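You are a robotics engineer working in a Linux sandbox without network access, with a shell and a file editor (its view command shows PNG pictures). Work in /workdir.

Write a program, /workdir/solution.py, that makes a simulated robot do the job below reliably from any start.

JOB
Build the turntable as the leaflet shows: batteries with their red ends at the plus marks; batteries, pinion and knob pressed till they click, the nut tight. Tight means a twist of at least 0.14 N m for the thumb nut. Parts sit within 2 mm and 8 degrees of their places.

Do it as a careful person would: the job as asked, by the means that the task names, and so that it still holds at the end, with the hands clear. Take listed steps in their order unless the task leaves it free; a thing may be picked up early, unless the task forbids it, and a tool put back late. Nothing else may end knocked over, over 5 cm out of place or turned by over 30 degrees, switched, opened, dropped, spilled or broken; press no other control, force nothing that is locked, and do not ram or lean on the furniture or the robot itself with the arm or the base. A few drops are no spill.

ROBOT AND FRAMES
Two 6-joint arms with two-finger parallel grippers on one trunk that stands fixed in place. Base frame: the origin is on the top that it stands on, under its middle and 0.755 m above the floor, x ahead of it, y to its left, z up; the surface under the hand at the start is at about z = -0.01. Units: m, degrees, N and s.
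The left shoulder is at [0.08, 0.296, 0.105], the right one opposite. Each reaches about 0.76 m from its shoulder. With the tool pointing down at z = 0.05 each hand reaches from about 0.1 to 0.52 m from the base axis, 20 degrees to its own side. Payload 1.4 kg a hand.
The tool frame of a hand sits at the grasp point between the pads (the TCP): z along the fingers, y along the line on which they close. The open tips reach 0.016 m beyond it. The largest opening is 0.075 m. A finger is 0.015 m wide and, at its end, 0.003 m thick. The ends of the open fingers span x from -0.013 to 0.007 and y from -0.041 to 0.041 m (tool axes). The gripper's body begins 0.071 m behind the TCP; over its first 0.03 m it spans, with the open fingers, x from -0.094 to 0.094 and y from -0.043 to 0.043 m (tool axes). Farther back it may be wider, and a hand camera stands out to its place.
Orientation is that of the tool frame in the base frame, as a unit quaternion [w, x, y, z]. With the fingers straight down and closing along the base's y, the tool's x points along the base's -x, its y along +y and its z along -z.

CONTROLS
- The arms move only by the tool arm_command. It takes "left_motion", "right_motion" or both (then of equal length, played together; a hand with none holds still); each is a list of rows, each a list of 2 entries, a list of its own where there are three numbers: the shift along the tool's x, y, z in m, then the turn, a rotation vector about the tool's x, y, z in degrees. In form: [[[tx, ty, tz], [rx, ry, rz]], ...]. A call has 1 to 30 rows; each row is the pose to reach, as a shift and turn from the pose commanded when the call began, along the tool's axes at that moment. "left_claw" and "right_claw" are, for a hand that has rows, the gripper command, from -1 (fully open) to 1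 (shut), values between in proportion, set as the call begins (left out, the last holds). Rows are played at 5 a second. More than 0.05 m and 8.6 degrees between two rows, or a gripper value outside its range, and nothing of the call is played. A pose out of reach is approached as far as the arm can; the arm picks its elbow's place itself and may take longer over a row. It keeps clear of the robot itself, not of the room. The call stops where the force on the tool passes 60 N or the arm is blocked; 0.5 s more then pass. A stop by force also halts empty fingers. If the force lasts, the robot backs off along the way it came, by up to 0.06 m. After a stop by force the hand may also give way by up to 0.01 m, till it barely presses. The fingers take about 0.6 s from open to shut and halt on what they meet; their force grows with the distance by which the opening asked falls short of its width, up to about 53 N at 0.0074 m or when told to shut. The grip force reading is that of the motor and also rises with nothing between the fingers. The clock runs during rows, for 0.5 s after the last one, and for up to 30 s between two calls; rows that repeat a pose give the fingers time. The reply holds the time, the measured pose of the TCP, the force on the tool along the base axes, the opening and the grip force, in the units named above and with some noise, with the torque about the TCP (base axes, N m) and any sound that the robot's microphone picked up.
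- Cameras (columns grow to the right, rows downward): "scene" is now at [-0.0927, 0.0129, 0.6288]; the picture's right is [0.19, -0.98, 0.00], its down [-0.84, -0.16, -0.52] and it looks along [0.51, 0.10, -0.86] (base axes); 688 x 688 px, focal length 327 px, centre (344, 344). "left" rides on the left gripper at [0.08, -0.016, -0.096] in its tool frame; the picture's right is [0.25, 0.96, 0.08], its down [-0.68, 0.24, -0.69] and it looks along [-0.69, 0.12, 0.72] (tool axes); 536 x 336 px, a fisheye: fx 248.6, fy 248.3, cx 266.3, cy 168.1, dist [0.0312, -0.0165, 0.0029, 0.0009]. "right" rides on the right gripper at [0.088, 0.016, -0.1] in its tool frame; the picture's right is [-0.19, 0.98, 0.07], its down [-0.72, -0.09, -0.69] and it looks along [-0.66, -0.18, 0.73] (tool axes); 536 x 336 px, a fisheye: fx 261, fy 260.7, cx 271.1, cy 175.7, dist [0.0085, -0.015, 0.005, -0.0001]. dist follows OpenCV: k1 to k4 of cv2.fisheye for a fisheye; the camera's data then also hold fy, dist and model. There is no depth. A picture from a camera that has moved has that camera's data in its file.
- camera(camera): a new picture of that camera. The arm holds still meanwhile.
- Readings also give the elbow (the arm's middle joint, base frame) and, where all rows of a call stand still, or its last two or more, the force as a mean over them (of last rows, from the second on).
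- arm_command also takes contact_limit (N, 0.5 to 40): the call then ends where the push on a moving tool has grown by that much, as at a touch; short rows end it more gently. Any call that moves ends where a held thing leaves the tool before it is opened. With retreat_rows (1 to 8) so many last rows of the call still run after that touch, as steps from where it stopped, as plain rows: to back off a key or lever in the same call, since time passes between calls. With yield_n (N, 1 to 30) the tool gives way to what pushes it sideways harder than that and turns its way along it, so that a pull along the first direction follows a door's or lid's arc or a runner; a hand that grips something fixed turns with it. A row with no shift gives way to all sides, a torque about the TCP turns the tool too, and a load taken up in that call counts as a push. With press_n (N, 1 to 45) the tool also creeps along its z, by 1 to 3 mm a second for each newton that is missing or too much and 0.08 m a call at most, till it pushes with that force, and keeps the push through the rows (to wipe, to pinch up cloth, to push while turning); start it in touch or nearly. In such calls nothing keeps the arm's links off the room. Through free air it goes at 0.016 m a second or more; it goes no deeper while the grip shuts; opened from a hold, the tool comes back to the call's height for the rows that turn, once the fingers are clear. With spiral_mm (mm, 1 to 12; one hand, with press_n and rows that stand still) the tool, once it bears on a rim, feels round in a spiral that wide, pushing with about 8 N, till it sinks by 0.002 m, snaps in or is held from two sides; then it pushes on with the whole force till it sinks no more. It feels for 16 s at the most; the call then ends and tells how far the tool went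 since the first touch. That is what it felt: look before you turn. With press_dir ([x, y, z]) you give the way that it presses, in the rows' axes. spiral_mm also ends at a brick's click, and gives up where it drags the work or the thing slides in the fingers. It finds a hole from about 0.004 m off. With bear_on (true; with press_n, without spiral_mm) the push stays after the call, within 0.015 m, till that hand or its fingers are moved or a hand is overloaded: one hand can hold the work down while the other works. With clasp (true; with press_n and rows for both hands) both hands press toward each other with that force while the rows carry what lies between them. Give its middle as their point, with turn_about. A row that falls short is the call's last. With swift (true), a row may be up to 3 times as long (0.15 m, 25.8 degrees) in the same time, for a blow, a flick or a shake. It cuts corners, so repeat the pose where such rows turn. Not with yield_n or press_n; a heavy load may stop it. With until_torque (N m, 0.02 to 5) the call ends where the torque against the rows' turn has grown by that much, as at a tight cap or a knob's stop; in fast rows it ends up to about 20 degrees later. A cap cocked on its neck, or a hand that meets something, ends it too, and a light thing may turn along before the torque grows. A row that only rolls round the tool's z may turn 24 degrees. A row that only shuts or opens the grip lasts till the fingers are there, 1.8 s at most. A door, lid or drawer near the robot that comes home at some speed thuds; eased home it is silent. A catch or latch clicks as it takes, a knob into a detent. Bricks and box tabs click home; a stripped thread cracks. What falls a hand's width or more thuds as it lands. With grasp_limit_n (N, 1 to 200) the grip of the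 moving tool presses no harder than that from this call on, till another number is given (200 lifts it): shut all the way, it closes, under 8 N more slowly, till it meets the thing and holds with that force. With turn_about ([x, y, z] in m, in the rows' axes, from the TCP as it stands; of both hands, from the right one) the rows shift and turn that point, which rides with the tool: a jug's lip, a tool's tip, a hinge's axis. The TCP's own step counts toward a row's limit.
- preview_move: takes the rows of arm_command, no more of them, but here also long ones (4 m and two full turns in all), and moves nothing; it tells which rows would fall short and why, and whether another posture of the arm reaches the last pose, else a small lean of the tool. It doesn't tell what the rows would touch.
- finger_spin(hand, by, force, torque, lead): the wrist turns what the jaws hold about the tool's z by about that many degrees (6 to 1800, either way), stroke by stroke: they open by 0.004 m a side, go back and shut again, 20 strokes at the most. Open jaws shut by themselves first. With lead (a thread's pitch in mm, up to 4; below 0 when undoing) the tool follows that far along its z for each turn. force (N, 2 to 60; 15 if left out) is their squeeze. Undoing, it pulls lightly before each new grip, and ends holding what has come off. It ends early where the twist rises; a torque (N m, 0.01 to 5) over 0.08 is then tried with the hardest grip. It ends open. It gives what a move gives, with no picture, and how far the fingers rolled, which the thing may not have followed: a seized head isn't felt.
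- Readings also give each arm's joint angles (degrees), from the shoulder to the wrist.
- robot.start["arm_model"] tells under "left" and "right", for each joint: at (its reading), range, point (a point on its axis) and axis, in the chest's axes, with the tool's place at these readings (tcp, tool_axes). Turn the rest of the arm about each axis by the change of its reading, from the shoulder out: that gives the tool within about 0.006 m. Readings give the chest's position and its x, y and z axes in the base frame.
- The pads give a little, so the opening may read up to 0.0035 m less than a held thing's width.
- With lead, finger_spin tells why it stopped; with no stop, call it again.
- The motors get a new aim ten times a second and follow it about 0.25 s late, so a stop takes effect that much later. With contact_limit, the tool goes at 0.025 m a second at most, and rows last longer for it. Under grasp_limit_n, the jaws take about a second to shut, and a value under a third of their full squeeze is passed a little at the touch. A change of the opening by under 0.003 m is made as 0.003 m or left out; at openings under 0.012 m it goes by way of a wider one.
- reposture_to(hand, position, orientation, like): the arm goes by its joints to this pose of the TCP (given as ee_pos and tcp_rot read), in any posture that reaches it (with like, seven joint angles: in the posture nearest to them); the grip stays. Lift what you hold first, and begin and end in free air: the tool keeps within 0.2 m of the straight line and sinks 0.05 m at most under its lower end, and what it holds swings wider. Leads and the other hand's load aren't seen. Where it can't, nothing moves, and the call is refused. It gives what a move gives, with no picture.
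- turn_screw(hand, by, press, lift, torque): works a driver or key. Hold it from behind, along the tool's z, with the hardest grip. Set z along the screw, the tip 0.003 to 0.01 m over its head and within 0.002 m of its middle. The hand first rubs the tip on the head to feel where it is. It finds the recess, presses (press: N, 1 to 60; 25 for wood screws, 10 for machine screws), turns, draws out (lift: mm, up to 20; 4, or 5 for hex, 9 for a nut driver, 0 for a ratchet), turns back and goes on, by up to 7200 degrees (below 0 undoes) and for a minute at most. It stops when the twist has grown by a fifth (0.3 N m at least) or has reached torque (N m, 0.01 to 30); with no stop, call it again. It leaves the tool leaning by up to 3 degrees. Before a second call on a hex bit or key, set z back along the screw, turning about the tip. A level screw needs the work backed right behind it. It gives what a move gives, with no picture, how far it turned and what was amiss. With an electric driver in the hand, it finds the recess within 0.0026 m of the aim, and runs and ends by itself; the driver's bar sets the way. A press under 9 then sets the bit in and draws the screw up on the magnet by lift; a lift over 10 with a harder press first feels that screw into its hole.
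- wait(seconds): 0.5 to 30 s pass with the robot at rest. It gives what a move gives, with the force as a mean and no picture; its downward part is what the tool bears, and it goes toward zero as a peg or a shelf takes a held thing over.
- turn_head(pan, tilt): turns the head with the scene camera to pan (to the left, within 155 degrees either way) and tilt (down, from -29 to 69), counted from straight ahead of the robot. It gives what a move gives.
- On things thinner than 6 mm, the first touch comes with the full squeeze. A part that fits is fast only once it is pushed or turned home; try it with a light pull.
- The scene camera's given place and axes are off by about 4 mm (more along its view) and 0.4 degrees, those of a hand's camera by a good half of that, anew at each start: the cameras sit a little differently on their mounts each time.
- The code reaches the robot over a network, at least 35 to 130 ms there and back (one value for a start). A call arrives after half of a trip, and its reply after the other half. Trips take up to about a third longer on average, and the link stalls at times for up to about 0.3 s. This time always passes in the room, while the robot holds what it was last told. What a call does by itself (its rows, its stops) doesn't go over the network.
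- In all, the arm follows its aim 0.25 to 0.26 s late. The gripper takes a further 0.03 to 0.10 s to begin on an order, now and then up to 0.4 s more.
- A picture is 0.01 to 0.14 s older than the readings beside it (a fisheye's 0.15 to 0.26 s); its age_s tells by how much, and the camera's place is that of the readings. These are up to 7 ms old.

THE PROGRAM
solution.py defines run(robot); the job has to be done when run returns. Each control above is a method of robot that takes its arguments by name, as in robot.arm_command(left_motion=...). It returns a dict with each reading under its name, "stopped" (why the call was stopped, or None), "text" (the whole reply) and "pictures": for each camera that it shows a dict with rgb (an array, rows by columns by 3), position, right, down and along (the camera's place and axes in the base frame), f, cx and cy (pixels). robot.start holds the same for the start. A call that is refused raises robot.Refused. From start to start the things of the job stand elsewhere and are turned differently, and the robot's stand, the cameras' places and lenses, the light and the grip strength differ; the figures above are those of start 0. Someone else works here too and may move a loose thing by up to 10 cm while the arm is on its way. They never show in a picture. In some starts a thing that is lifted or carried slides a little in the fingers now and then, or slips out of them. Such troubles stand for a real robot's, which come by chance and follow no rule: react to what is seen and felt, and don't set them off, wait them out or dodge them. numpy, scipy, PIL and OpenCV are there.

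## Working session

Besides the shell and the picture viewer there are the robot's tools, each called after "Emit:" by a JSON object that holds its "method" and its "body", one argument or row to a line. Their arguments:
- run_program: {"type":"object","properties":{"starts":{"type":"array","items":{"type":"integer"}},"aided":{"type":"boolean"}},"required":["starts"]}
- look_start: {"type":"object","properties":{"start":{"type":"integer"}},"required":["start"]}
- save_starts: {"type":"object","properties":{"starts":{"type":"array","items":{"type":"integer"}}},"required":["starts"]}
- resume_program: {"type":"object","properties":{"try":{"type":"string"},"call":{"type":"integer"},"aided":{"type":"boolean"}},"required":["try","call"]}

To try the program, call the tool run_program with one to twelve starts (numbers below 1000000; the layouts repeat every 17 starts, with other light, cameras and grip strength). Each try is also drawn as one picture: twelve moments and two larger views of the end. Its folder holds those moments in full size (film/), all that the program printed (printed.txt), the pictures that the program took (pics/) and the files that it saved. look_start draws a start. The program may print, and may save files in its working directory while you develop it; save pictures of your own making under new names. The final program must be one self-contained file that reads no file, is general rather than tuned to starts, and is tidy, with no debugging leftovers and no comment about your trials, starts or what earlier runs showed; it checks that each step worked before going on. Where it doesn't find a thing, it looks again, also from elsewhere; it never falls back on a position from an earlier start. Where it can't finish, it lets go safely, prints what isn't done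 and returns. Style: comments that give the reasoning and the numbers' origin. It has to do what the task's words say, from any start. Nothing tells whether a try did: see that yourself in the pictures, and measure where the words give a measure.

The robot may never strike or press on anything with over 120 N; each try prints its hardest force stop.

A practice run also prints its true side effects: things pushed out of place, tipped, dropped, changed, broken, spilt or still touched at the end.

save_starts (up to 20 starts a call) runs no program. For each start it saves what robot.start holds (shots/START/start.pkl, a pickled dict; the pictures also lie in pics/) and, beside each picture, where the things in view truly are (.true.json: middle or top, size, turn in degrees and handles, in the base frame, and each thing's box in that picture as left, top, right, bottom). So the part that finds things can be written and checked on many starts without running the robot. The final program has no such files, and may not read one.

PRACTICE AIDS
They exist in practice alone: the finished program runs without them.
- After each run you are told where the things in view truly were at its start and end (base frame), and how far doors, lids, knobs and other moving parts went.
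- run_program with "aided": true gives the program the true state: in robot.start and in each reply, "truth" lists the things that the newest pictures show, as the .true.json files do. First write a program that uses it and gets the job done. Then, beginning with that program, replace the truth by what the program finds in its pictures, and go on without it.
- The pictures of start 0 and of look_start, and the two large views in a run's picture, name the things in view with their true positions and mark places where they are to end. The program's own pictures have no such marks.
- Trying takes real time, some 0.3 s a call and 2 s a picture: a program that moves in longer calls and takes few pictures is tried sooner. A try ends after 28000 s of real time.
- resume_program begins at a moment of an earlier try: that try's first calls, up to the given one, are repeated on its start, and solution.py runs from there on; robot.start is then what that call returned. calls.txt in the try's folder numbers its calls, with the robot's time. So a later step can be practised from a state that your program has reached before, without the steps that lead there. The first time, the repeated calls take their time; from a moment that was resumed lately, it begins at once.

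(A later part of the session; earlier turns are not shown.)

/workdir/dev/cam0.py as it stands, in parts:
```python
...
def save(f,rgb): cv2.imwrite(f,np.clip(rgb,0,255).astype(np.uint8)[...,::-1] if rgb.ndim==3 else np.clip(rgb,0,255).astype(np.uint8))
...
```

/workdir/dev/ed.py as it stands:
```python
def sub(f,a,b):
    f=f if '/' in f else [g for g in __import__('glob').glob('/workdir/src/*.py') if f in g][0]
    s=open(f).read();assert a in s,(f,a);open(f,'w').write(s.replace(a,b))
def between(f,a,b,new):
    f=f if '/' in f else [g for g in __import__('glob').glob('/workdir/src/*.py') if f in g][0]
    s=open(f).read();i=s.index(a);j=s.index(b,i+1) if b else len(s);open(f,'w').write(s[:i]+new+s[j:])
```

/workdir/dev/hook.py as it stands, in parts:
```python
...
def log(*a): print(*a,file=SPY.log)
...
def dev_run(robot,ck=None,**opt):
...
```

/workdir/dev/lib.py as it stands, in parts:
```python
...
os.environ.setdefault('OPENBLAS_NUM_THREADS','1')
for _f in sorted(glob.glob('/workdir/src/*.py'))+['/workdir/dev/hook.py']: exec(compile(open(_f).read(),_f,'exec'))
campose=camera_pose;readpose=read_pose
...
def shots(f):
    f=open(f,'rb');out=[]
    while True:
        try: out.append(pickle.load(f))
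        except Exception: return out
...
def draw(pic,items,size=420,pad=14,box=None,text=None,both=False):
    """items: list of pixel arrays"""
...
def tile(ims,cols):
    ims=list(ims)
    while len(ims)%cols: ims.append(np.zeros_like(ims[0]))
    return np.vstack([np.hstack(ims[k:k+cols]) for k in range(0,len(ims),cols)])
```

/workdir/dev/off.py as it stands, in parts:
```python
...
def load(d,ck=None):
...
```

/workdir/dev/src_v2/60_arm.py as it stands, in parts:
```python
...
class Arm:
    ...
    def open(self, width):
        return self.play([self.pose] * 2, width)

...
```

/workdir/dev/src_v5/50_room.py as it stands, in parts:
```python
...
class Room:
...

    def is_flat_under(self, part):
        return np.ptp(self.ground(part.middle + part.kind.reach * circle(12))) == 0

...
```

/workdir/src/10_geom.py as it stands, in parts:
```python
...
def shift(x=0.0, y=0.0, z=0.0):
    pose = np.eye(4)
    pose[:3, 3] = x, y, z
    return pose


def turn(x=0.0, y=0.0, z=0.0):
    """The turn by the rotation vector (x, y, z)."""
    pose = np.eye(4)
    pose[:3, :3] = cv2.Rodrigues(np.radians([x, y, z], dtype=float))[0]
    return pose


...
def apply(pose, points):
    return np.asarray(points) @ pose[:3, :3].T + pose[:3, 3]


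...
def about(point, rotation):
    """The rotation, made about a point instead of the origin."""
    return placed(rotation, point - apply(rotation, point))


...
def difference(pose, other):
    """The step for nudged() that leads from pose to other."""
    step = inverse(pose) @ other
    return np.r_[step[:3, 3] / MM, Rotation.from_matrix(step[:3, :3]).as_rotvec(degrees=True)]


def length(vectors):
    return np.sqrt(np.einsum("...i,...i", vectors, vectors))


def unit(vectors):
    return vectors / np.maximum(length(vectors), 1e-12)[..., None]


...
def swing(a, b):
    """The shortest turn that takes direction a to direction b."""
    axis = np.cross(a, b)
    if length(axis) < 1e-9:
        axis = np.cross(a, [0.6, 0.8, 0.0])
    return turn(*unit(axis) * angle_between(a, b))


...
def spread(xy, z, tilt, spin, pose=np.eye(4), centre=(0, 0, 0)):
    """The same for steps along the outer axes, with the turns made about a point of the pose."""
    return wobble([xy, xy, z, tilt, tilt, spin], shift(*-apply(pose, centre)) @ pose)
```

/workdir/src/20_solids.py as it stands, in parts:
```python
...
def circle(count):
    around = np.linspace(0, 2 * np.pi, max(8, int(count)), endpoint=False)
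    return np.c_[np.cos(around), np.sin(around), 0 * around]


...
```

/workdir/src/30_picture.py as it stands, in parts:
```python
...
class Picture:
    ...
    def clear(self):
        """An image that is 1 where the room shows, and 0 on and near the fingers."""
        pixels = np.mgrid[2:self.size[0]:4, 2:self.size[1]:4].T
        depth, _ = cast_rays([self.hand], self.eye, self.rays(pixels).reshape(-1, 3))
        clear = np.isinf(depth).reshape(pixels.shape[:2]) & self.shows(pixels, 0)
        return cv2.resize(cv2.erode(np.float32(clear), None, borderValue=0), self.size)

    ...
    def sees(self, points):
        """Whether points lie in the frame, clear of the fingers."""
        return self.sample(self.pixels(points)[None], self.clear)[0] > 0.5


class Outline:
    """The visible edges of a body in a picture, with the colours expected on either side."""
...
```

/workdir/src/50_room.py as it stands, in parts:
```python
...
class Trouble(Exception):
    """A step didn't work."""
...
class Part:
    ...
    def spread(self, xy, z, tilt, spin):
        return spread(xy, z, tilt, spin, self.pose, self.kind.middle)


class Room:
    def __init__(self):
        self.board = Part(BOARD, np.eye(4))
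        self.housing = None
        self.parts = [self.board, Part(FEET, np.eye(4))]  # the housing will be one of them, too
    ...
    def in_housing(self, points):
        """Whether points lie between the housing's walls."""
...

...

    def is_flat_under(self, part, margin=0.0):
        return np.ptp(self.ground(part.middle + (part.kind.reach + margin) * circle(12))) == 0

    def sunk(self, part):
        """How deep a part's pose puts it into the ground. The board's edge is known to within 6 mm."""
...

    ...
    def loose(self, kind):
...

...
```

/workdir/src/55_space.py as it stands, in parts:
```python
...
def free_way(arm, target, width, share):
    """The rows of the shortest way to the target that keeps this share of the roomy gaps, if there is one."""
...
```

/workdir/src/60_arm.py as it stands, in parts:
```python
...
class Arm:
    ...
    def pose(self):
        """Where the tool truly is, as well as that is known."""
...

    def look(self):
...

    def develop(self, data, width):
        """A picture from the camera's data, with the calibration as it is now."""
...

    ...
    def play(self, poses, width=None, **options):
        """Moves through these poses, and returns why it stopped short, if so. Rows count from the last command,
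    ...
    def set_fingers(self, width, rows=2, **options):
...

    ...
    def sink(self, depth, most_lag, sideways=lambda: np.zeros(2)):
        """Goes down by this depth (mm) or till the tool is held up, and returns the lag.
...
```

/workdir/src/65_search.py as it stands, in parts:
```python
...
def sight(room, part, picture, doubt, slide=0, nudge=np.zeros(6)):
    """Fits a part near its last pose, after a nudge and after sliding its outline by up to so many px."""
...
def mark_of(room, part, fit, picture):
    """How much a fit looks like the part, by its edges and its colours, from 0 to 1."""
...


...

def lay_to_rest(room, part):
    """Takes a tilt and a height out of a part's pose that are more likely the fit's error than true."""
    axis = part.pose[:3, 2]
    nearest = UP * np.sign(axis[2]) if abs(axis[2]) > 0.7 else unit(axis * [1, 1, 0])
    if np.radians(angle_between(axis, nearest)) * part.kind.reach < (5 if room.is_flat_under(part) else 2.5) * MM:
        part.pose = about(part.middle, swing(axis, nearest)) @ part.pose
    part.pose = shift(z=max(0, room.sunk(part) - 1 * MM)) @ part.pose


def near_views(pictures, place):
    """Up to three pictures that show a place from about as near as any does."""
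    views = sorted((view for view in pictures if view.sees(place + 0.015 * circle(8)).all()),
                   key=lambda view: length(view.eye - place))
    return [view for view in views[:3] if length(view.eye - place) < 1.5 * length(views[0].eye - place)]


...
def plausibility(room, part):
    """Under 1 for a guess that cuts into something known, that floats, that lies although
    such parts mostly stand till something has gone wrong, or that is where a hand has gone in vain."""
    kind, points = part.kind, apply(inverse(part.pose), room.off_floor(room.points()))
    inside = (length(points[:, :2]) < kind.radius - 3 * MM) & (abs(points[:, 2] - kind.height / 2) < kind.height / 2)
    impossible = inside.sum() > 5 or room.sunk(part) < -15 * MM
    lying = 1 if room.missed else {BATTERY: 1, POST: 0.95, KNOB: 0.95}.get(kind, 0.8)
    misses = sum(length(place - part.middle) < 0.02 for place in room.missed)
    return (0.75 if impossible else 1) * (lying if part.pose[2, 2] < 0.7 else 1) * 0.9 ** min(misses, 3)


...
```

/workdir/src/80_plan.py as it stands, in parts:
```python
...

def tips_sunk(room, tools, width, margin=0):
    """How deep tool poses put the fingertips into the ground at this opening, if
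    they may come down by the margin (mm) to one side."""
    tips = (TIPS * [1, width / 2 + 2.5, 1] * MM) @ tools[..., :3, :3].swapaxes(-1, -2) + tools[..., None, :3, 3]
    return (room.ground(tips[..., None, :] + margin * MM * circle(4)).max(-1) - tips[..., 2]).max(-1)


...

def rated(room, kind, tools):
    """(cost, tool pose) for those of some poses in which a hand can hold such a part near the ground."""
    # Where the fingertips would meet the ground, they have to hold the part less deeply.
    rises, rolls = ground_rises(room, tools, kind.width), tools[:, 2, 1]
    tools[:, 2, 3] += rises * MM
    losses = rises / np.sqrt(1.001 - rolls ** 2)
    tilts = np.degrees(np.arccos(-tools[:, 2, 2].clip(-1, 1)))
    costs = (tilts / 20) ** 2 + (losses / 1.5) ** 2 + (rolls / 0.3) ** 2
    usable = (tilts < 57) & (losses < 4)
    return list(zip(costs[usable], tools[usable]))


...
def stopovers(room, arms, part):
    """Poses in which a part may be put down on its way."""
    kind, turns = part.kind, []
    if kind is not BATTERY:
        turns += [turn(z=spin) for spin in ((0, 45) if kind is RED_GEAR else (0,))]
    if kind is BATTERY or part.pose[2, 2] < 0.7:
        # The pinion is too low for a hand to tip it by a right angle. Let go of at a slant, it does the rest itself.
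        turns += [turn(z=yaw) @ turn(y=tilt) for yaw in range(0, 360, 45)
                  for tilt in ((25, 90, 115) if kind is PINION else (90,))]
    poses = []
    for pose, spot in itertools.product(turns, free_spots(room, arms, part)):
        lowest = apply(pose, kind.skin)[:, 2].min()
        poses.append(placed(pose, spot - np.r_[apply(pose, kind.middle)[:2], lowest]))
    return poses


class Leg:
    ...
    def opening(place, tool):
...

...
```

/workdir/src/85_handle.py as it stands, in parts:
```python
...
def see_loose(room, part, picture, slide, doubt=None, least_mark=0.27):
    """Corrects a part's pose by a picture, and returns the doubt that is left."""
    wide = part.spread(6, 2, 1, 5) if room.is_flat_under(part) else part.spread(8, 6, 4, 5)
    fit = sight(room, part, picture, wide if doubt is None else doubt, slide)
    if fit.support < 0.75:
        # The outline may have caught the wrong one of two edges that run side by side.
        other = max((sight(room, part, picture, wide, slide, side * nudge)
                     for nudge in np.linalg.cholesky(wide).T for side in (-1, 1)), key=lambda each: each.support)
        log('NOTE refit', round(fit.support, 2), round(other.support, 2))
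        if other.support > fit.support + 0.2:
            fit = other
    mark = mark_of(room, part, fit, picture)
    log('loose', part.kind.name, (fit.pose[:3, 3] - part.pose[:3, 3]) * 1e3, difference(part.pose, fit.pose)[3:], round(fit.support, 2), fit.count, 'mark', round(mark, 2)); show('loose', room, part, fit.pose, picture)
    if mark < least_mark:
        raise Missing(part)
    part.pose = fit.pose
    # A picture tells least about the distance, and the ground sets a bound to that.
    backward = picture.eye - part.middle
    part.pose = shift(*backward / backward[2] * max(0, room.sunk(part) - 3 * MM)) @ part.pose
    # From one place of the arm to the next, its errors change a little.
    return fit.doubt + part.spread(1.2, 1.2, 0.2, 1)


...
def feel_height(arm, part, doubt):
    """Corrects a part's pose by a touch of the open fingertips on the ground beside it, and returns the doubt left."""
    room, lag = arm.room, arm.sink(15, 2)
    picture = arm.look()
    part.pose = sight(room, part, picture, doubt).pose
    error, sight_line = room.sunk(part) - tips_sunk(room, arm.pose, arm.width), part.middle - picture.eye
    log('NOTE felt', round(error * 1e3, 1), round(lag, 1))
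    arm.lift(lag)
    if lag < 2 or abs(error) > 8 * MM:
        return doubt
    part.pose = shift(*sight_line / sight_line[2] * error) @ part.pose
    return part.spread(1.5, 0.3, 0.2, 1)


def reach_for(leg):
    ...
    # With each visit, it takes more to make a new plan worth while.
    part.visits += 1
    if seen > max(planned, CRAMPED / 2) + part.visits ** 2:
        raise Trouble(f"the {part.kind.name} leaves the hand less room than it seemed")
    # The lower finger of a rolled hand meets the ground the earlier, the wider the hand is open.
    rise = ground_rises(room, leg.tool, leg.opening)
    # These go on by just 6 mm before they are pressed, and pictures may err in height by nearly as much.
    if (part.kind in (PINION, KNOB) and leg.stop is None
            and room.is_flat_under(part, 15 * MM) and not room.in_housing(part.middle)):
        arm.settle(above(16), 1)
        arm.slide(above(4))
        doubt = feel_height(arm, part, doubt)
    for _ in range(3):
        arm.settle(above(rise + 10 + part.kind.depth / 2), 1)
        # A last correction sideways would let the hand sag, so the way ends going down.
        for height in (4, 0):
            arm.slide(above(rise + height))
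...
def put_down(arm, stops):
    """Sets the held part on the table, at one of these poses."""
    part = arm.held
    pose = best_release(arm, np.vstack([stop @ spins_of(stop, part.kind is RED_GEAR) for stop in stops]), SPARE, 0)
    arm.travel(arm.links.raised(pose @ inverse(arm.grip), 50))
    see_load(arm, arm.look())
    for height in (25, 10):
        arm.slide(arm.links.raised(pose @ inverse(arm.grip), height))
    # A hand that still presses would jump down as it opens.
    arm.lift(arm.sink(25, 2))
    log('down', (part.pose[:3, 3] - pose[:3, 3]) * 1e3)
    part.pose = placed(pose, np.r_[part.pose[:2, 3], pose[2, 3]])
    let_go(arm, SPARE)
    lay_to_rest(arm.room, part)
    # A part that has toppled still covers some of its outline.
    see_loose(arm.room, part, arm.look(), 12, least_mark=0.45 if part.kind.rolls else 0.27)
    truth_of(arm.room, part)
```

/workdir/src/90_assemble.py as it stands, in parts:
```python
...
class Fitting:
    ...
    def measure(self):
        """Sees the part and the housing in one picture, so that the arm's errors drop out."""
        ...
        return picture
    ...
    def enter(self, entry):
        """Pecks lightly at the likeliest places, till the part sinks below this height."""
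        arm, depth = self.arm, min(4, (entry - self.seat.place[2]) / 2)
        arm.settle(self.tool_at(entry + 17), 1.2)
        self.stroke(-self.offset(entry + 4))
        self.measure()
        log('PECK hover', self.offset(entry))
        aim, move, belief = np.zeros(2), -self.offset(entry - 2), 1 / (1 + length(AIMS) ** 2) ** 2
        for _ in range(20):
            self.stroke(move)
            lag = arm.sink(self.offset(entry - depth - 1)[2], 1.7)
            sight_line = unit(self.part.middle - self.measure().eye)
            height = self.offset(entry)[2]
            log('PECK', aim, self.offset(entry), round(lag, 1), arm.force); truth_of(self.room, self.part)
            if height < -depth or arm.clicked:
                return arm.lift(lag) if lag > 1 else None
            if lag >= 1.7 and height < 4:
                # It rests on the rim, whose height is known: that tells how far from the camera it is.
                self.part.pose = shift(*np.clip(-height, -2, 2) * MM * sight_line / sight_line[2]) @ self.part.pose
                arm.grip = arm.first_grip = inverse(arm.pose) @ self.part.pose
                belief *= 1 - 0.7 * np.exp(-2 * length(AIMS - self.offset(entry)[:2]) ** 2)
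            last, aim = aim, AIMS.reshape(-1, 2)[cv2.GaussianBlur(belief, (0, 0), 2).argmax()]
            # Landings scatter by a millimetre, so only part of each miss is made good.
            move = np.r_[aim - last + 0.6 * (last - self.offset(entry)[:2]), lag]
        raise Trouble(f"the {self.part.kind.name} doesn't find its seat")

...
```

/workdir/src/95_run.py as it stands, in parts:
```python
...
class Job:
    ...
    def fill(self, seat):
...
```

```bash
cd /workdir && cat > /tmp/e6.py <<'E'
import sys;sys.path.insert(0,'/workdir/dev')
from ed import *
between('80_','def tips_sunk','def rated','''def fingertips(tools, width):
    """The fingertips' corners for some tool poses, at this opening."""
    return (TIPS * [1, width / 2 + 2.5, 1] * MM) @ tools[..., :3, :3].swapaxes(-1, -2) + tools[..., None, :3, 3]


def ground_rises(room, tools, width, margin=0):
    """How much higher (mm) tool poses have to be for the fingertips to clear the ground at this
    opening, even if they come down by the margin (mm) to one side."""
    tips = fingertips(tools, width)
    ground = room.ground(tips[..., None, :] + margin * MM * circle(4)).max(-1)
    return ((ground - tips[..., 2]) / MM + 0.5).max(-1, initial=0)


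''')
sub('50_','''    def is_flat_under(self, part, margin=0.0):
        return np.ptp(self.ground(part.middle + (part.kind.reach + margin) * circle(12))) == 0''','''    def is_flat_under(self, part):
        return np.ptp(self.ground(part.middle + part.kind.reach * circle(12))) == 0''')
sub('85_','''    room, lag = arm.room, arm.sink(15, 2)
    picture = arm.look()
    part.pose = sight(room, part, picture, doubt).pose
    error, sight_line = room.sunk(part) - tips_sunk(room, arm.pose, arm.width), part.middle - picture.eye
''','''    lag, picture = arm.sink(15, 2), arm.look()
    part.pose = sight(arm.room, part, picture, doubt).pose
    error = fingertips(arm.pose, arm.width)[:, 2].min() - apply(part.pose, part.kind.skin)[:, 2].min()
''')
sub('85_','''    part.pose = shift(*sight_line / sight_line[2] * error) @ part.pose
''','''    part.raise_as_seen(picture, error)
''')
sub('85_','''    backward = picture.eye - part.middle
    part.pose = shift(*backward / backward[2] * max(0, room.sunk(part) - 3 * MM)) @ part.pose
''','''    part.raise_as_seen(picture, max(0, room.sunk(part) - 3 * MM))
''')
sub('90_','''            sight_line = unit(self.part.middle - self.measure().eye)
''','''            picture = self.measure()
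''')
sub('90_','''                self.part.pose = shift(*np.clip(-height, -2, 2) * MM * sight_line / sight_line[2]) @ self.part.pose
''','''                self.part.raise_as_seen(picture, np.clip(-height, -2, 2) * MM)
''')
sub('50_','''        return spread(xy, z, tilt, spin, self.pose, self.kind.middle)
''','''        return spread(xy, z, tilt, spin, self.pose, self.kind.middle)

    def raise_as_seen(self, picture, height):
        """Corrects the height along the line of sight, so that the part keeps its place in the picture."""
        backward = picture.eye - self.middle
        self.pose = shift(*backward / backward[2] * height) @ self.pose
''')
sub('85_','''            and room.is_flat_under(part, 15 * MM) and not room.in_housing(part.middle)):''','''            and not ground_rises(room, leg.tool, leg.opening, margin=6) and not room.in_housing(part.middle)):''')
E
python /tmp/e6.py
```

```text
(no output)
```

Emit:
{"method": "resume_program", "body": {
  "try": "059_start258",
  "call": 336,
  "aided": true
}}

```text
start 258: the program ran to its end; ended at 619 s after 82 calls; force stops 0; side effects: none; picture: runs/064_start258/film.png
truly, at the start (base frame, m): motor middle [0.158, -0.159, 0.006], turned 79.0 degrees; blue gear middle [0.303, 0.336, 0.006], turned -69.0 degrees; yellow gear middle [0.29, 0.549, 0.006], turned -67.0 degrees; red gear middle [0.298, 0.402, 0.008], turned 101.0 degrees; ball post middle [0.243, 0.348, 0.022], turned 74.0 degrees; ball post middle [0.22, 0.294, 0.022], turned -37.0 degrees; ball post middle [0.242, 0.428, 0.022], turned 138.0 degrees; ball post middle [0.198, 0.448, 0.022], turned -27.0 degrees; platter middle [0.43, -0.371, 0.01], turned -149.0 degrees; pinion middle [0.196, -0.208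, 0.005], turned 2.0 degrees; battery middle [0.188, -0.03, -0.003], turned 109.0 degrees; battery middle [0.378, -0.096, -0.003], turned 170.0 degrees; battery middle [0.372, -0.033, -0.003], turned -7.0 degrees; thumb nut middle [0.241, -0.414, 0.007], turned -168.0 degrees; speed knob middle [0.426, -0.205, 0.007], turned -69.0 degrees; turntable housing middle [0.313, 0.152, 0.042], turned -91.0 degrees
truly, at the end (base frame, m): motor middle [0.346, 0.203, 0.021], turned 52.0 degrees; blue gear middle [0.303, 0.336, 0.006], turned -69.0 degrees; yellow gear middle [0.29, 0.549, 0.006], turned -67.0 degrees; red gear middle [0.298, 0.402, 0.008], turned 101.0 degrees; ball post middle [0.243, 0.348, 0.022], turned 74.0 degrees; ball post middle [0.22, 0.294, 0.022], turned -37.0 degrees; ball post middle [0.242, 0.428, 0.022], turned 138.0 degrees; ball post middle [0.198, 0.448, 0.022], turned -27.0 degrees; platter middle [0.43, -0.371, 0.01], turned -149.0 degrees; pinion middle [0.346, 0.203, 0.034], turned -89.0 degrees; battery middle [0.261, 0.154, 0.017], turned -91.0 degrees; battery middle [0.235, 0.154, 0.017], turned -90.0 degrees; battery middle [0.287, 0.153, 0.017], turned -91.0 degrees; thumb nut middle [0.241, -0.414, 0.007], turned -168.0 degrees; speed knob middle [0.426, -0.205, 0.007], turned -69.0 degrees; turntable housing middle [0.313, 0.153, 0.042], turned -91.0 degrees
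The pinion has clicked home.
ended Halt('enough')
```

```bash
cd /workdir && dev/lg 064_start258 341 400 190 | grep -v "^way\|^housing\|^cramp\|preview\|^slid" | cut -c1-140 | head -42
```

```text
NOTE refit 0.63 0.76
loose pinion [-1.73 1.17 0.27] [0.29 0.31 0.13] 0.63 46 mark 0.56
 #342 t529.1 l 3 [-3.7 1.2 23.4] -> [195.9 -211.4 38.7] F [2.8, -5.5, 0.5] w 26.3 0.0 
 #343 t530.0 l 2 [-1.8 2.7 1.3] -> [195.1 -207.6 33.7] F [-2.9, 6.0, -1.3] w 26.3 0.0 
 #344 t531.0 l 2 [0.7 -0.9 -3.3] -> [195. -208.3 34.2] F [-1.1, -0.7, -0.4] w 26.3 0.1 
 #345 t532.0 l 2 [-2.2 -0.7 8.8] -> [195.4 -208.2 26.3] F [1.4, -1.7, -0.1] w 26.3 0.0 
 #346 t533.0 l 2 [-0.5 -0.1 2.4] -> [196.1 -208.4 24.3] F [1.5, -2.3, 2.1] w 26.3 0.0 
 #347 t534.0 l 2 [-0.5 -0.1 2.4] -> [196.2 -208.4 24. ] F [0.1, 0.3, 1.4] w 26.3 0.0 
NOTE felt 6.8 2.2
 #349 t535.1 l 2 [0.4 0. -2.2] -> [196.3 -208.7 24.9] F [0.8, -1.5, 0.8] w 26.3 0.0 
 #350 t536.1 l 2 [6.8 -0.4 -16.4] -> [195.1 -209.9 39. ] F [-0.6, 2.4, -0.2] w 26.3 0.0 
 #351 t537.0 l 2 [2.4 -0.2 -2.9] -> [194.2 -212.6 49.6] F [-1.5, 2.7, -0.2] w 26.3 0.1 
 #352 t538.0 l 2 [-1.9 1.7 7. ] -> [193.1 -210.2 35.4] F [2.4, -3.5, 0.7] w 26.3 0.1 
 #353 t539.1 l 2 [-0.7 -1. 3.4] -> [193.6 -210.9 36.2] F [-3.2, 8.8, -1.0] w 26.3 0.0 
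 #354 t540.1 l 2 [-1.6 -0.2 8.1] -> [193.9 -212.1 29.2] F [0.8, -1.1, 1.9] w 26.3 0.0 
at grasp [1.24 -2. -1.52 0.31 -0.31 -0.21] 0.0
TRUTH pinion [0.196, -0.208, 0.005] 2.0 0 belief-true [-3.3 -2.5 7.6] foot in housing 
 #356 t541.2 l 2 [1.5 2. -12.6] -> [193.1 -208.6 34.4] F [-1.6, 2.3, -1.3] w 26.3 0.0 
 #357 t542.2 l 2 [1.7 -1.5 -7.8] -> [193.4 -210. 42. ] F [0.1, -0.3, -0.2] w 26.3 0.0 
 #358 t543.2 l 2 [-2.4 -0. 9.8] -> [194. -210.9 40.4] F [1.0, -0.1, 0.4] w 26.3 0.1 
 #359 t544.2 l 2 [-2.9 1.1 12.1] -> [193.8 -210.1 29.6] F [0.2, -0.6, 0.7] w 26.3 0.1 
at grasp [1.36 0.08 -1.81 0.13 -0.18 0.06] 0.0
TRUTH pinion [0.196, -0.208, 0.005] 2.0 0 belief-true [-2.6 -2.2 7.6] foot in housing 
 #361 t546.1 l 5 [0. 0. 0.] {'claw': 1.0} -> [194. -209.7 28.7] F [0.5, -1.2, 0.7] w 11.8 54.3 
 #362 t547.7 l 5 [9.6 0.3 -48.7] -> [193.6 -209.4 68.4] F [-1.2, -0.7, -0.9] w 11.8 53.8 
load pinion [-2.69 0.03 20.86] [0.21 0. -0.98] [0.02 0.03 -0.13 -0.01 -0.06 0. ] 0.52 31
release 0.7 [-23.69 28.81 89.25 73.58 3.92 -19.45]
 #364 t552.1 l 17 [-340. 249.9 -131.9] -> [346.2 201.7 118.7] F [-3.6, 1.6, -2.2] w 11.8 53.8 
load pinion [-2.86 -0.06 20.77] [0.21 -0. -0.98] [0.2 -0.06 -0.07 0. 0. -0. ] 0.55 31
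 #366 t553.4 l 2 [0.7 2.3 3.6] -> [347.3 203.8 113.5] F [-0.9, -0.2, -1.0] w 11.8 53.8 
 #367 t554.5 l 3 [-6.1 -1. 38.1] -> [348.5 204. 77.7] F [0.6, 0.6, 1.0] w 11.8 53.8 
 #368 t555.5 l 2 [0.4 -0.7 2.9] -> [347.7 204.9 75.2] F [0.0, 0.5, 0.6] w 11.8 53.8 
 #369 t558.1 l 10 [-3.2 -0.9 12.9] -> [346.9 206.1 60.7] F [-3.6, 1.0, -0.9] w 11.8 53.9 
load pinion [-2.82 0.11 20.75] [0.21 -0. -0.98] [0.17 0.11 -0.05 0.02 0.06 0. ] 0.63 30
PECK hover [0.19 2.92 2.95]
 #371 t561.0 l 10 [-3. -2.2 4.4] -> [347.5 203.2 60.4] F [0.3, -0.4, 4.6] w 11.8 53.9 
 #372 t562.0 l 2 [-0.6 -0. 2.4] -> [347.5 203.1 60.2] F [2.4, -0.6, 4.3] w 11.8 53.7 
load pinion [-2.63 0.15 20.81] [0.21 -0. -0.98] [-0.03 0.15 -0.07 0. -0.02 0. ] 0.61 28
PECK [0. 0.] [0.31 1.34 2.29] 2.3 [2.4 -0.6 4.3]
TRUTH pinion [0.347, 0.203, 0.043] -78.0 2 belief-true [-0.4 1.3 0.7] foot in housing [32.67 50.88 38. ]
 #374 t564.9 l 10 [0.6 -0.8 -2.2] -> [346.4 202.6 57. ] F [0.1, -0.6, 0.3] w 11.8 53.8 
 #375 t565.9 l 2 [-0.6 -0. 2.4] -> [346.2 202.6 54.5] F [-0.3, -0.4, 0.7] w 11.8 53.8 
```

```bash
cd /workdir && dev/lg 059_start244 340 348 150 | grep "^ #"; cat > solution.py <<'E'
import sys;sys.path.insert(0,'/workdir/dev');import lib
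def fix(j):
    p=j.room.loose(lib.MOTOR)[0];p.pose[:3,3]=j.arms[0].pose[:3,3];j.lost.append(p);lib.SPY.n=345
def run(robot): lib.dev_run(robot,'059_start244/ck330.pkl',troubles=4,left=11,fix=fix)
E
```

```text
 #340 t518.7 l 5 [0. 0. 0.] {'claw': 1.0} -> [209.3 10.5 19.7] F [-0.3, 1.3, 0.7] w 22.0 59.2 
 #341 t520.3 l 5 [-2.8 -0.2 -50. ] -> [210.3 10.7 64.1] F [-0.3, -1.0, -0.8] w 22.0 59.1 
 #343 t522.3 l 14 [116.7 235.8 -65.1] -> [256.5 62.7 110.1] F [0.6, -1.0, 0.9] w 0.0 43.5 stopped in row 5 (left hand): the held thing left the tool; 
 #344 t523.7 l 4 [-2.4 0.4 -39.9] -> [256.4 63. 149.7] F [-1.1, 1.8, 0.2] w 0.0 43.7 
 #345 t524.8 l 3 [0. 0. 0.] {'claw': 1.0} -> [256.5 63. 149.7] F [0.0, 1.8, -1.2] w 0.0 43.9 
 #346 t526.1 l 3 [11. -1.1 25.4] {'claw': -1.0} -> [249.6 69.4 123.3] F [1.2, -1.7, 1.8] w 74.9 0.0 
 #348 t527.6 l 4 [-53.8 61.5 2.8] {'claw': -1.0} -> [332.1 71.3 125.5] F [-1.5, 0.3, -1.0] w 74.9 0.0 
```

Emit:
{"method": "resume_program", "body": {
  "try": "059_start244",
  "call": 345,
  "aided": true
}}

```text
start 244: the program ran to its end; ended at 909 s after 115 calls; force stops 0; side effects: none; picture: runs/065_start244/film.png
truly, at the start (base frame, m): motor middle [0.216, 0.027, 0.007], turned 94.0 degrees; blue gear middle [0.259, 0.613, 0.007], turned 42.0 degrees; yellow gear middle [0.293, 0.357, 0.007], turned -92.0 degrees; red gear middle [0.279, 0.456, 0.009], turned 46.0 degrees; ball post middle [0.191, 0.237, 0.023], turned 133.0 degrees; ball post middle [0.188, 0.439, 0.023], turned -144.0 degrees; ball post middle [0.189, 0.394, 0.023], turned -131.0 degrees; ball post middle [0.186, 0.559, 0.023], turned 111.0 degrees; platter middle [0.448, -0.3, 0.011], turned 122.0 degrees; pinion middle [0.16,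 -0.129, -0.003], turned 19.0 degrees; battery middle [0.395, -0.056, -0.002], turned 148.0 degrees; battery middle [0.194, -0.298, 0.006], turned 172.0 degrees; battery middle [0.51, 0.019, 0.007], turned 11.0 degrees; thumb nut middle [0.279, -0.349, 0.007], turned 161.0 degrees; speed knob middle [0.473, -0.023, 0.008], turned 135.0 degrees; blue backdrop board middle [0.363, 0.152, 0.0], turned -89.0 degrees
truly, at the end (base frame, m): motor middle [0.165, -0.007, 0.003], turned 127.0 degrees; blue gear middle [0.259, 0.613, 0.007], turned 42.0 degrees; yellow gear middle [0.293, 0.357, 0.007], turned -92.0 degrees; red gear middle [0.279, 0.456, 0.009], turned 46.0 degrees; ball post middle [0.191, 0.237, 0.023], turned 133.0 degrees; ball post middle [0.188, 0.439, 0.023], turned -144.0 degrees; ball post middle [0.189, 0.394, 0.023], turned -131.0 degrees; ball post middle [0.186, 0.559, 0.023], turned 111.0 degrees; platter middle [0.448, -0.3, 0.011], turned 122.0 degrees; pinion middle [0.16, -0.129, -0.003], turned 19.0 degrees; battery middle [0.286, 0.193, 0.017], turned -89.0 degrees; battery middle [0.26, 0.192, 0.017], turned -88.0 degrees; battery middle [0.234, 0.191, 0.017], turned -88.0 degrees; thumb nut middle [0.279, -0.349, 0.007], turned 161.0 degrees; speed knob middle [0.473, -0.023, 0.008], turned 135.0 degrees; turntable housing middle [0.312, 0.193, 0.043], turned -89.0 degrees
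Trying again, as the motor is out of both hands' reach.
Trying again, as the motor leaves the hand less room than it seemed.
Trying again, as the motor is out of both hands' reach.
Trying again, as the motor is out of both hands' reach.
Trying again, as the motor is out of both hands' reach.
ended Halt('troubles')
```

```bash
cd /workdir && dev/lg 065_start244 341 700 190 | grep -v "^way\|^housing\|^cramp\|preview\|^slid\|^ #" | cut -c1-160 | head -42
```

```text
FIND motor 0 0.78 [165.22 -8.71 2.26] [-0.76 -0.64 -0.11]
CHECKPOINT motor 356 t 538.0 cpu 2 18:47:56
plan motor [165.22 -8.71 2.26] 1 inf []
plan motor [165.22 -8.71 2.26] 1.3 inf []
plan motor [165.22 -8.71 2.26] 3 inf []
TROUBLE the motor is out of both hands' reach
FIND motor 0 0.57 [328.75 229.29 31.56] [1. 0.03 0.03]
FIND motor 1 0.49 [214.41 356. 17.55] [-0.99 -0.11 -0.1 ]
FIND motor 2 0.45 [197.6 -125.89 2.97] [-0.98 -0.03 -0.18]
FIND motor 3 0.53 [187.03 711.06 11.49] [0.98 0.01 0.19]
CHECKPOINT motor 429 t 758.4 cpu 118 18:52:09
plan motor [187.03 711.06 12.69] 1 inf []
plan motor [187.03 711.06 12.69] 1.3 inf []
plan motor [187.03 711.06 12.69] 3 49.1 [[171.0, 711.0, 10.0], (0, -47.0, 19.0), [200.0, -10.0, -9.0], (0, 0.0, 18.0), [342.0, 245.0, 6.0]]
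first grasp 28.2 z [-0.5 0.3 -0.81] y [0.3 0.94 0.16] 43
NOTE refit 0.47 0.51
loose motor [2.97 -1.58 0.71] [2.27 1.17 -0.16] 0.47 38 mark 0.36
NOTE refit 0.38 0.4
loose motor [-0.74 2.97 -1.27] [-0.36 1.12 0.67] 0.38 77 mark 0.31
TROUBLE the motor leaves the hand less room than it seemed
CHECKPOINT motor 434 t 792.8 cpu 139 18:52:49
plan motor [189.38 711.92 11.49] 1 inf []
plan motor [189.38 711.92 11.49] 1.3 inf []
plan motor [189.38 711.92 11.49] 3 inf []
TROUBLE the motor is out of both hands' reach
FIND motor 0 0.55 [207.29 369.53 17.12] [-0.82 -0.58 -0.02]
FIND motor 1 0.61 [335.66 203.87 25.84] [0.63 0.77 0.07]
CHECKPOINT motor 449 t 863.7 cpu 198 18:54:30
plan motor [335.66 203.87 25.84] 1 inf []
plan motor [335.66 203.87 25.84] 1.3 inf []
plan motor [335.66 203.87 25.84] 3 inf []
TROUBLE the motor is out of both hands' reach
FIND motor 0 0.7 [165.29 -8.75 2.24] [-0.75 -0.65 -0.1 ]
CHECKPOINT motor 460 t 908.7 cpu 230 18:55:29
plan motor [165.29 -8.75 2.24] 1 inf []
plan motor [165.29 -8.75 2.24] 1.3 inf []
plan motor [165.29 -8.75 2.24] 3 inf []
TROUBLE the motor is out of both hands' reach
Traceback (most recent call last):
 File "/workdir/src/95_run.py", line 72, in fill
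 self.carry(seat)
 ~~~~~~~~~~^^^^^^
```

```bash
cd /workdir && cat > /tmp/e7.py <<'E'
import sys;sys.path.insert(0,'/workdir/dev')
from ed import *
between('80_','        # The pinion is too low','    poses = []','''        # A squat part is too low for a hand to tip it by a right angle. Let go of at a slant, it does the rest itself.
        tilts = {PINION: (25, 90, 115), MOTOR: (25, 90), KNOB: (25, 90)}.get(kind, (90,))
        turns += [turn(z=yaw) @ turn(y=tilt) for yaw in range(0, 360, 45) for tilt in tilts]
''')
between('65_','def lay_to_rest','def near_views','''def settling(part):
    """The turn by which a part comes to stand or to lie, whichever is nearer."""
    axis = part.pose[:3, 2]
    return swing(axis, UP * np.sign(axis[2]) if abs(axis[2]) > 0.7 else axis * [1, 1, 0])


def lay_to_rest(room, part):
    """Takes a tilt and a height out of a part's pose that are more likely the fit's error than true."""
    tilt = np.radians(length(difference(np.eye(4), settling(part))))
    if tilt * part.kind.reach < (5 if room.is_flat_under(part) else 2.5) * MM:
        part.pose = about(part.middle, settling(part)) @ part.pose
    part.pose = shift(z=max(0, room.sunk(part) - 1 * MM)) @ part.pose


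''')
sub('85_','''    lay_to_rest(arm.room, part)
''','''    part.pose = about(min(apply(part.pose, part.kind.skin), key=UP.dot), settling(part)) @ part.pose
''')
sub('65_','lying = 1 if room.missed else {BATTERY: 1, POST: 0.95, KNOB: 0.95}.get(kind, 0.8)','lying = {BATTERY: 1, POST: 0.95, KNOB: 0.95}.get(kind, 0.9 if room.missed else 0.8)')
sub('65_','''that floats, that lies although
    such parts mostly stand till something has gone wrong, or that''','''that floats, that lies
    although such parts mostly stand, or that''')
E
python /tmp/e7.py; cat > /tmp/m2.py <<'E'
import sys;sys.path.insert(0,'/workdir/dev')
from off import *
d='/workdir/runs/065_start244'
job=pickle.load(open(d+'/ck356.pkl','rb'));room=job.room;A={a.side:a for a in job.arms}
sh=shots(d+'/shots.pk');true=room.loose(MOTOR)[0]
room.parts=[p for p in room.parts if p.kind is not MOTOR]
P=[(s['n'],A[s['cam']].develop(s,s['read'][s['cam']+'_gripper_width']*1e3)) for s in sh]
ims=[]
for n,v in P:
    if v.sees(true.middle+.015*circle(8)).all() and length(v.eye-true.middle)<.3:
        f0=sight(room,true,v,true.spread(5,2,8,10),0)
        f=sight(room,true,v,true.spread(20,1.5,6,10),18)
        ims.append(draw(v,[Outline(v,MOTOR.solids,f0.pose).pixels,Outline(v,MOTOR.solids,f.pose).pixels],size=210,text=f'{n} {mark_of(room,true,f0,v):.2f} {mark_of(room,true,f,v):.2f}'))
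save('/tmp/a.png',tile(ims[:18],6))
E
python /tmp/m2.py
```

```text
(no output)
```

View /tmp/a.png

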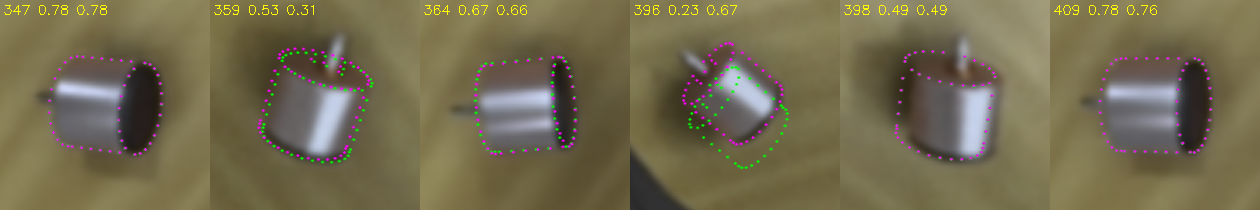

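Emit:
{"method": "resume_program", "body": {
  "try": "059_start244",
  "call": 345,
  "aided": true
}}

```text
start 244: the program ran to its end; ended at 637 s after 77 calls; force stops 0; side effects: none; picture: runs/066_start244/film.png
truly, at the start (base frame, m): motor middle [0.216, 0.027, 0.007], turned 94.0 degrees; blue gear middle [0.259, 0.613, 0.007], turned 42.0 degrees; yellow gear middle [0.293, 0.357, 0.007], turned -92.0 degrees; red gear middle [0.279, 0.456, 0.009], turned 46.0 degrees; ball post middle [0.191, 0.237, 0.023], turned 133.0 degrees; ball post middle [0.188, 0.439, 0.023], turned -144.0 degrees; ball post middle [0.189, 0.394, 0.023], turned -131.0 degrees; ball post middle [0.186, 0.559, 0.023], turned 111.0 degrees; platter middle [0.448, -0.3, 0.011], turned 122.0 degrees; pinion middle [0.16, -0.129, -0.003], turned 19.0 degrees; battery middle [0.395, -0.056, -0.002], turned 148.0 degrees; battery middle [0.194, -0.298, 0.006], turned 172.0 degrees; battery middle [0.51, 0.019, 0.007], turned 11.0 degrees; thumb nut middle [0.279, -0.349, 0.007], turned 161.0 degrees; speed knob middle [0.473, -0.023, 0.008], turned 135.0 degrees; blue backdrop board middle [0.363, 0.152, 0.0], turned -89.0 degrees
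truly, at the end (base frame, m): motor middle [0.343, 0.244, 0.022], turned 70.0 degrees; blue gear middle [0.259, 0.613, 0.007], turned 42.0 degrees; yellow gear middle [0.293, 0.357, 0.007], turned -92.0 degrees; red gear middle [0.279, 0.456, 0.009], turned 46.0 degrees; ball post middle [0.191, 0.237, 0.023], turned 133.0 degrees; ball post middle [0.188, 0.439, 0.023], turned -144.0 degrees; ball post middle [0.189, 0.394, 0.023], turned -131.0 degrees; ball post middle [0.186, 0.559, 0.023], turned 111.0 degrees; platter middle [0.448, -0.3, 0.011], turned 122.0 degrees; pinion middle [0.16, -0.129, -0.003], turned 19.0 degrees; battery middle [0.286, 0.193, 0.017], turned -89.0 degrees; battery middle [0.26, 0.192, 0.017], turned -88.0 degrees; battery middle [0.234, 0.191, 0.017], turned -88.0 degrees; thumb nut middle [0.279, -0.349, 0.007], turned 161.0 degrees; speed knob middle [0.473, -0.023, 0.008], turned 135.0 degrees; turntable housing middle [0.312, 0.193, 0.043], turned -89.0 degrees
The motor is in its place.
ended Halt('enough')
```

```bash
cd /workdir && dev/lg 066_start244 341 700 190 | grep -v "^way\|^housing\|^cramp\|preview\|^slid\|^ #" | cut -c1-160 | head -42
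```

```text
FIND motor 0 0.73 [165.2 -8.59 2.25] [-0.76 -0.64 -0.11]
CHECKPOINT motor 356 t 538.0 cpu 2 18:58:39
plan motor [165.2 -8.59 2.25] 1 inf []
plan motor [165.2 -8.59 2.25] 1.3 14.1 [[177.0, 2.0, 2.0], (1, 52.0, 19.0), [267.0, -10.0, -4.0], (0, 0.0, 18.0), [342.0, 245.0, 6.0]]
first grasp 3.7 z [0.47 0.4 -0.79] y [-0.65 0.76 0. ] 34
NOTE refit 0.65 0.71
loose motor [1.93 5.06 -0.45] [1.03 -0.3 0.01] 0.65 75 mark 0.51
NOTE refit 0.71 0.74
loose motor [1.56 -1.74 0.67] [0.94 0.13 0.31] 0.71 73 mark 0.52
at grasp [-0.06 0.5 0.47 0.1 -0.01 0.33] 0.0
TRUTH motor [0.165, -0.007, 0.003] 127.0 91 belief-true [3.7 1.5 0.9] foot in housing 
load motor [-13.84 -0.37 21.08] [0.78 -0. -0.62] [0.63 -0.37 0.12 0.01 0.02 -0. ] 0.77 56
release 1.8 [42.45 46.82 72.23 81.18 17.55 -39.3 ]
load motor [-13.75 -0.52 21.49] [0.78 -0. -0.63] [0.25 -0.52 -0.07 0.03 0.34 -0. ] 0.83 69
down [-1.4 0.51 -5.19]
loose motor [-5.57 -0.87 -0.76] [-0.19 0.93 -0.13] 0.84 68 mark 0.71
TRUTH motor [0.264, -0.008, 0.007] 62.0 0 belief-true [-2.8 -2.3 -1.2] foot in housing 
CHECKPOINT motor 386 t 593.2 cpu 25 18:59:47
plan motor [261.19 -10.3 5.78] 1 2.3 [[261.0, -10.0, -10.0], (0, 0.0, 18.0), [342.0, 245.0, 6.0]]
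first grasp 0.0 z [-0.02 -0. -1. ] y [0.82 0.58 -0.02] 38
loose motor [2.48 0.72 1.08] [0. 0.04 0.04] 0.84 73 mark 0.7
loose motor [0.2 0.32 -0.08] [-0.01 0.04 0.02] 0.86 83 mark 0.66
at grasp [-0.29 0.06 0.85 0. 0.38 0.06] 0.0
TRUTH motor [0.264, -0.008, 0.007] 62.0 0 belief-true [-0.1 -0.9 0.4] foot in housing 
load motor [-0.31 0.26 25.8 ] [0.01 -0. -1. ] [-0.08 0.26 0.09 0.1 -0.23 0. ] 0.93 75
release 2.1 [-15.31 15.41 108.82 56.37 -0.28 -31.06]
load motor [-0.38 0.3 25.75] [0.01 -0. -1. ] [-0.01 0.3 0.14 0.12 0.08 0. ] 0.89 64
load motor [-0.36 0.08 25.73] [0.01 0. -1. ] [-0.03 0.08 0.16 -0.05 -0.04 0. ] 0.75 71
PECK hover [1.89 1.42 3.33]
load motor [-0.29 0.2 25.71] [0.01 -0. -1. ] [-0.1 0.2 0.18 0.06 0.06 0. ] 0.8 55
PECK [0. 0.] [0.36 -0.38 -6.51] 0.0 [0.5 -0.3 -0.2]
TRUTH motor [0.343, 0.245, 0.025] 70.0 1 belief-true [-1. 0.2 -0.4] foot in housing [32.24 51.24 9. ]
load motor [-0.37 0.24 25.71] [0.01 -0. -1. ] [-0.02 0.24 0.17 0.04 0.11 0. ] 0.75 53
LOWER [0.48 -0.42 1.43] 3.1 [0.4 -1.6 3.1]
TRUTH motor [0.343, 0.245, 0.024] 70.0 1 belief-true [-0.4 0.7 -1.2] foot in housing [32.32 51.19 8. ]
PRESS False
SEAT motor [0.14 -0.2 0.4 ] [0.03 0.5 -0. ] 0.93 58
TRUTH motor [0.343, 0.244, 0.022] 70.0 0 belief-true [-0.7 1.4 -0. ] foot in housing [32.24 50.22 6. ]
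CHECKPOINT pinion 422 t 637.2 cpu 28 19:00:55
Traceback (most recent call last):
 File "/workdir/dev/hook.py", line 67, in dev_run
 job.build();log('BUILT');print('built')
```

```bash
cd /workdir && cp -r src dev/src_v14 && cat >> dev/hook.py <<'E'
def drops(skip=()):
    """lets go of each kind of part once, early in its first carry"""
    fly=Arm.fly;done=set(skip);fill=Job.fill
    def f(s,target,width=None):
        if s.held and s.held.kind.name not in done:
            done.add(s.held.kind.name);rng=np.random.default_rng(SPY.n)
            way=free_way(s,target,s.width,.2)[:3]
            s.play(way+[way[-1]@turn(y=rng.uniform(-15,15)*(s.held.kind is not PLATTER))])
            log('DROP',s.held.kind.name,s.pose[:3,3]*1e3)
            with contextlib.suppress(Trouble): s.set_fingers(s.width+6)
            raise Trouble('the held thing left the tool (test)')
        return fly(s,target,width)
    def g(s,seat):
        try: fill(s,seat)
        except Defeat as e:
            log('DEFEAT',e);print('DEFEAT',e);s.lost.clear()
            if seat.kind in (RED_GEAR,PLATTER): raise
            if seat.kind is MOTOR: s.seats.pop(1)
    Arm.fly=f;Job.fill=g
E
printf "import sys;sys.path.insert(0,'/workdir/dev');import lib\nimport builtins\nlib.print=lambda *a,**k: builtins.print(*a,**k) if k or not str(a[0]).startswith(('The ','Trying again, as the held')) and 'slipped' not in str(a[0]) else None\ndef run(robot): lib.drops();lib.dev_run(robot,troubles=45)\n" > solution.py
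```

```text
(no output)
```

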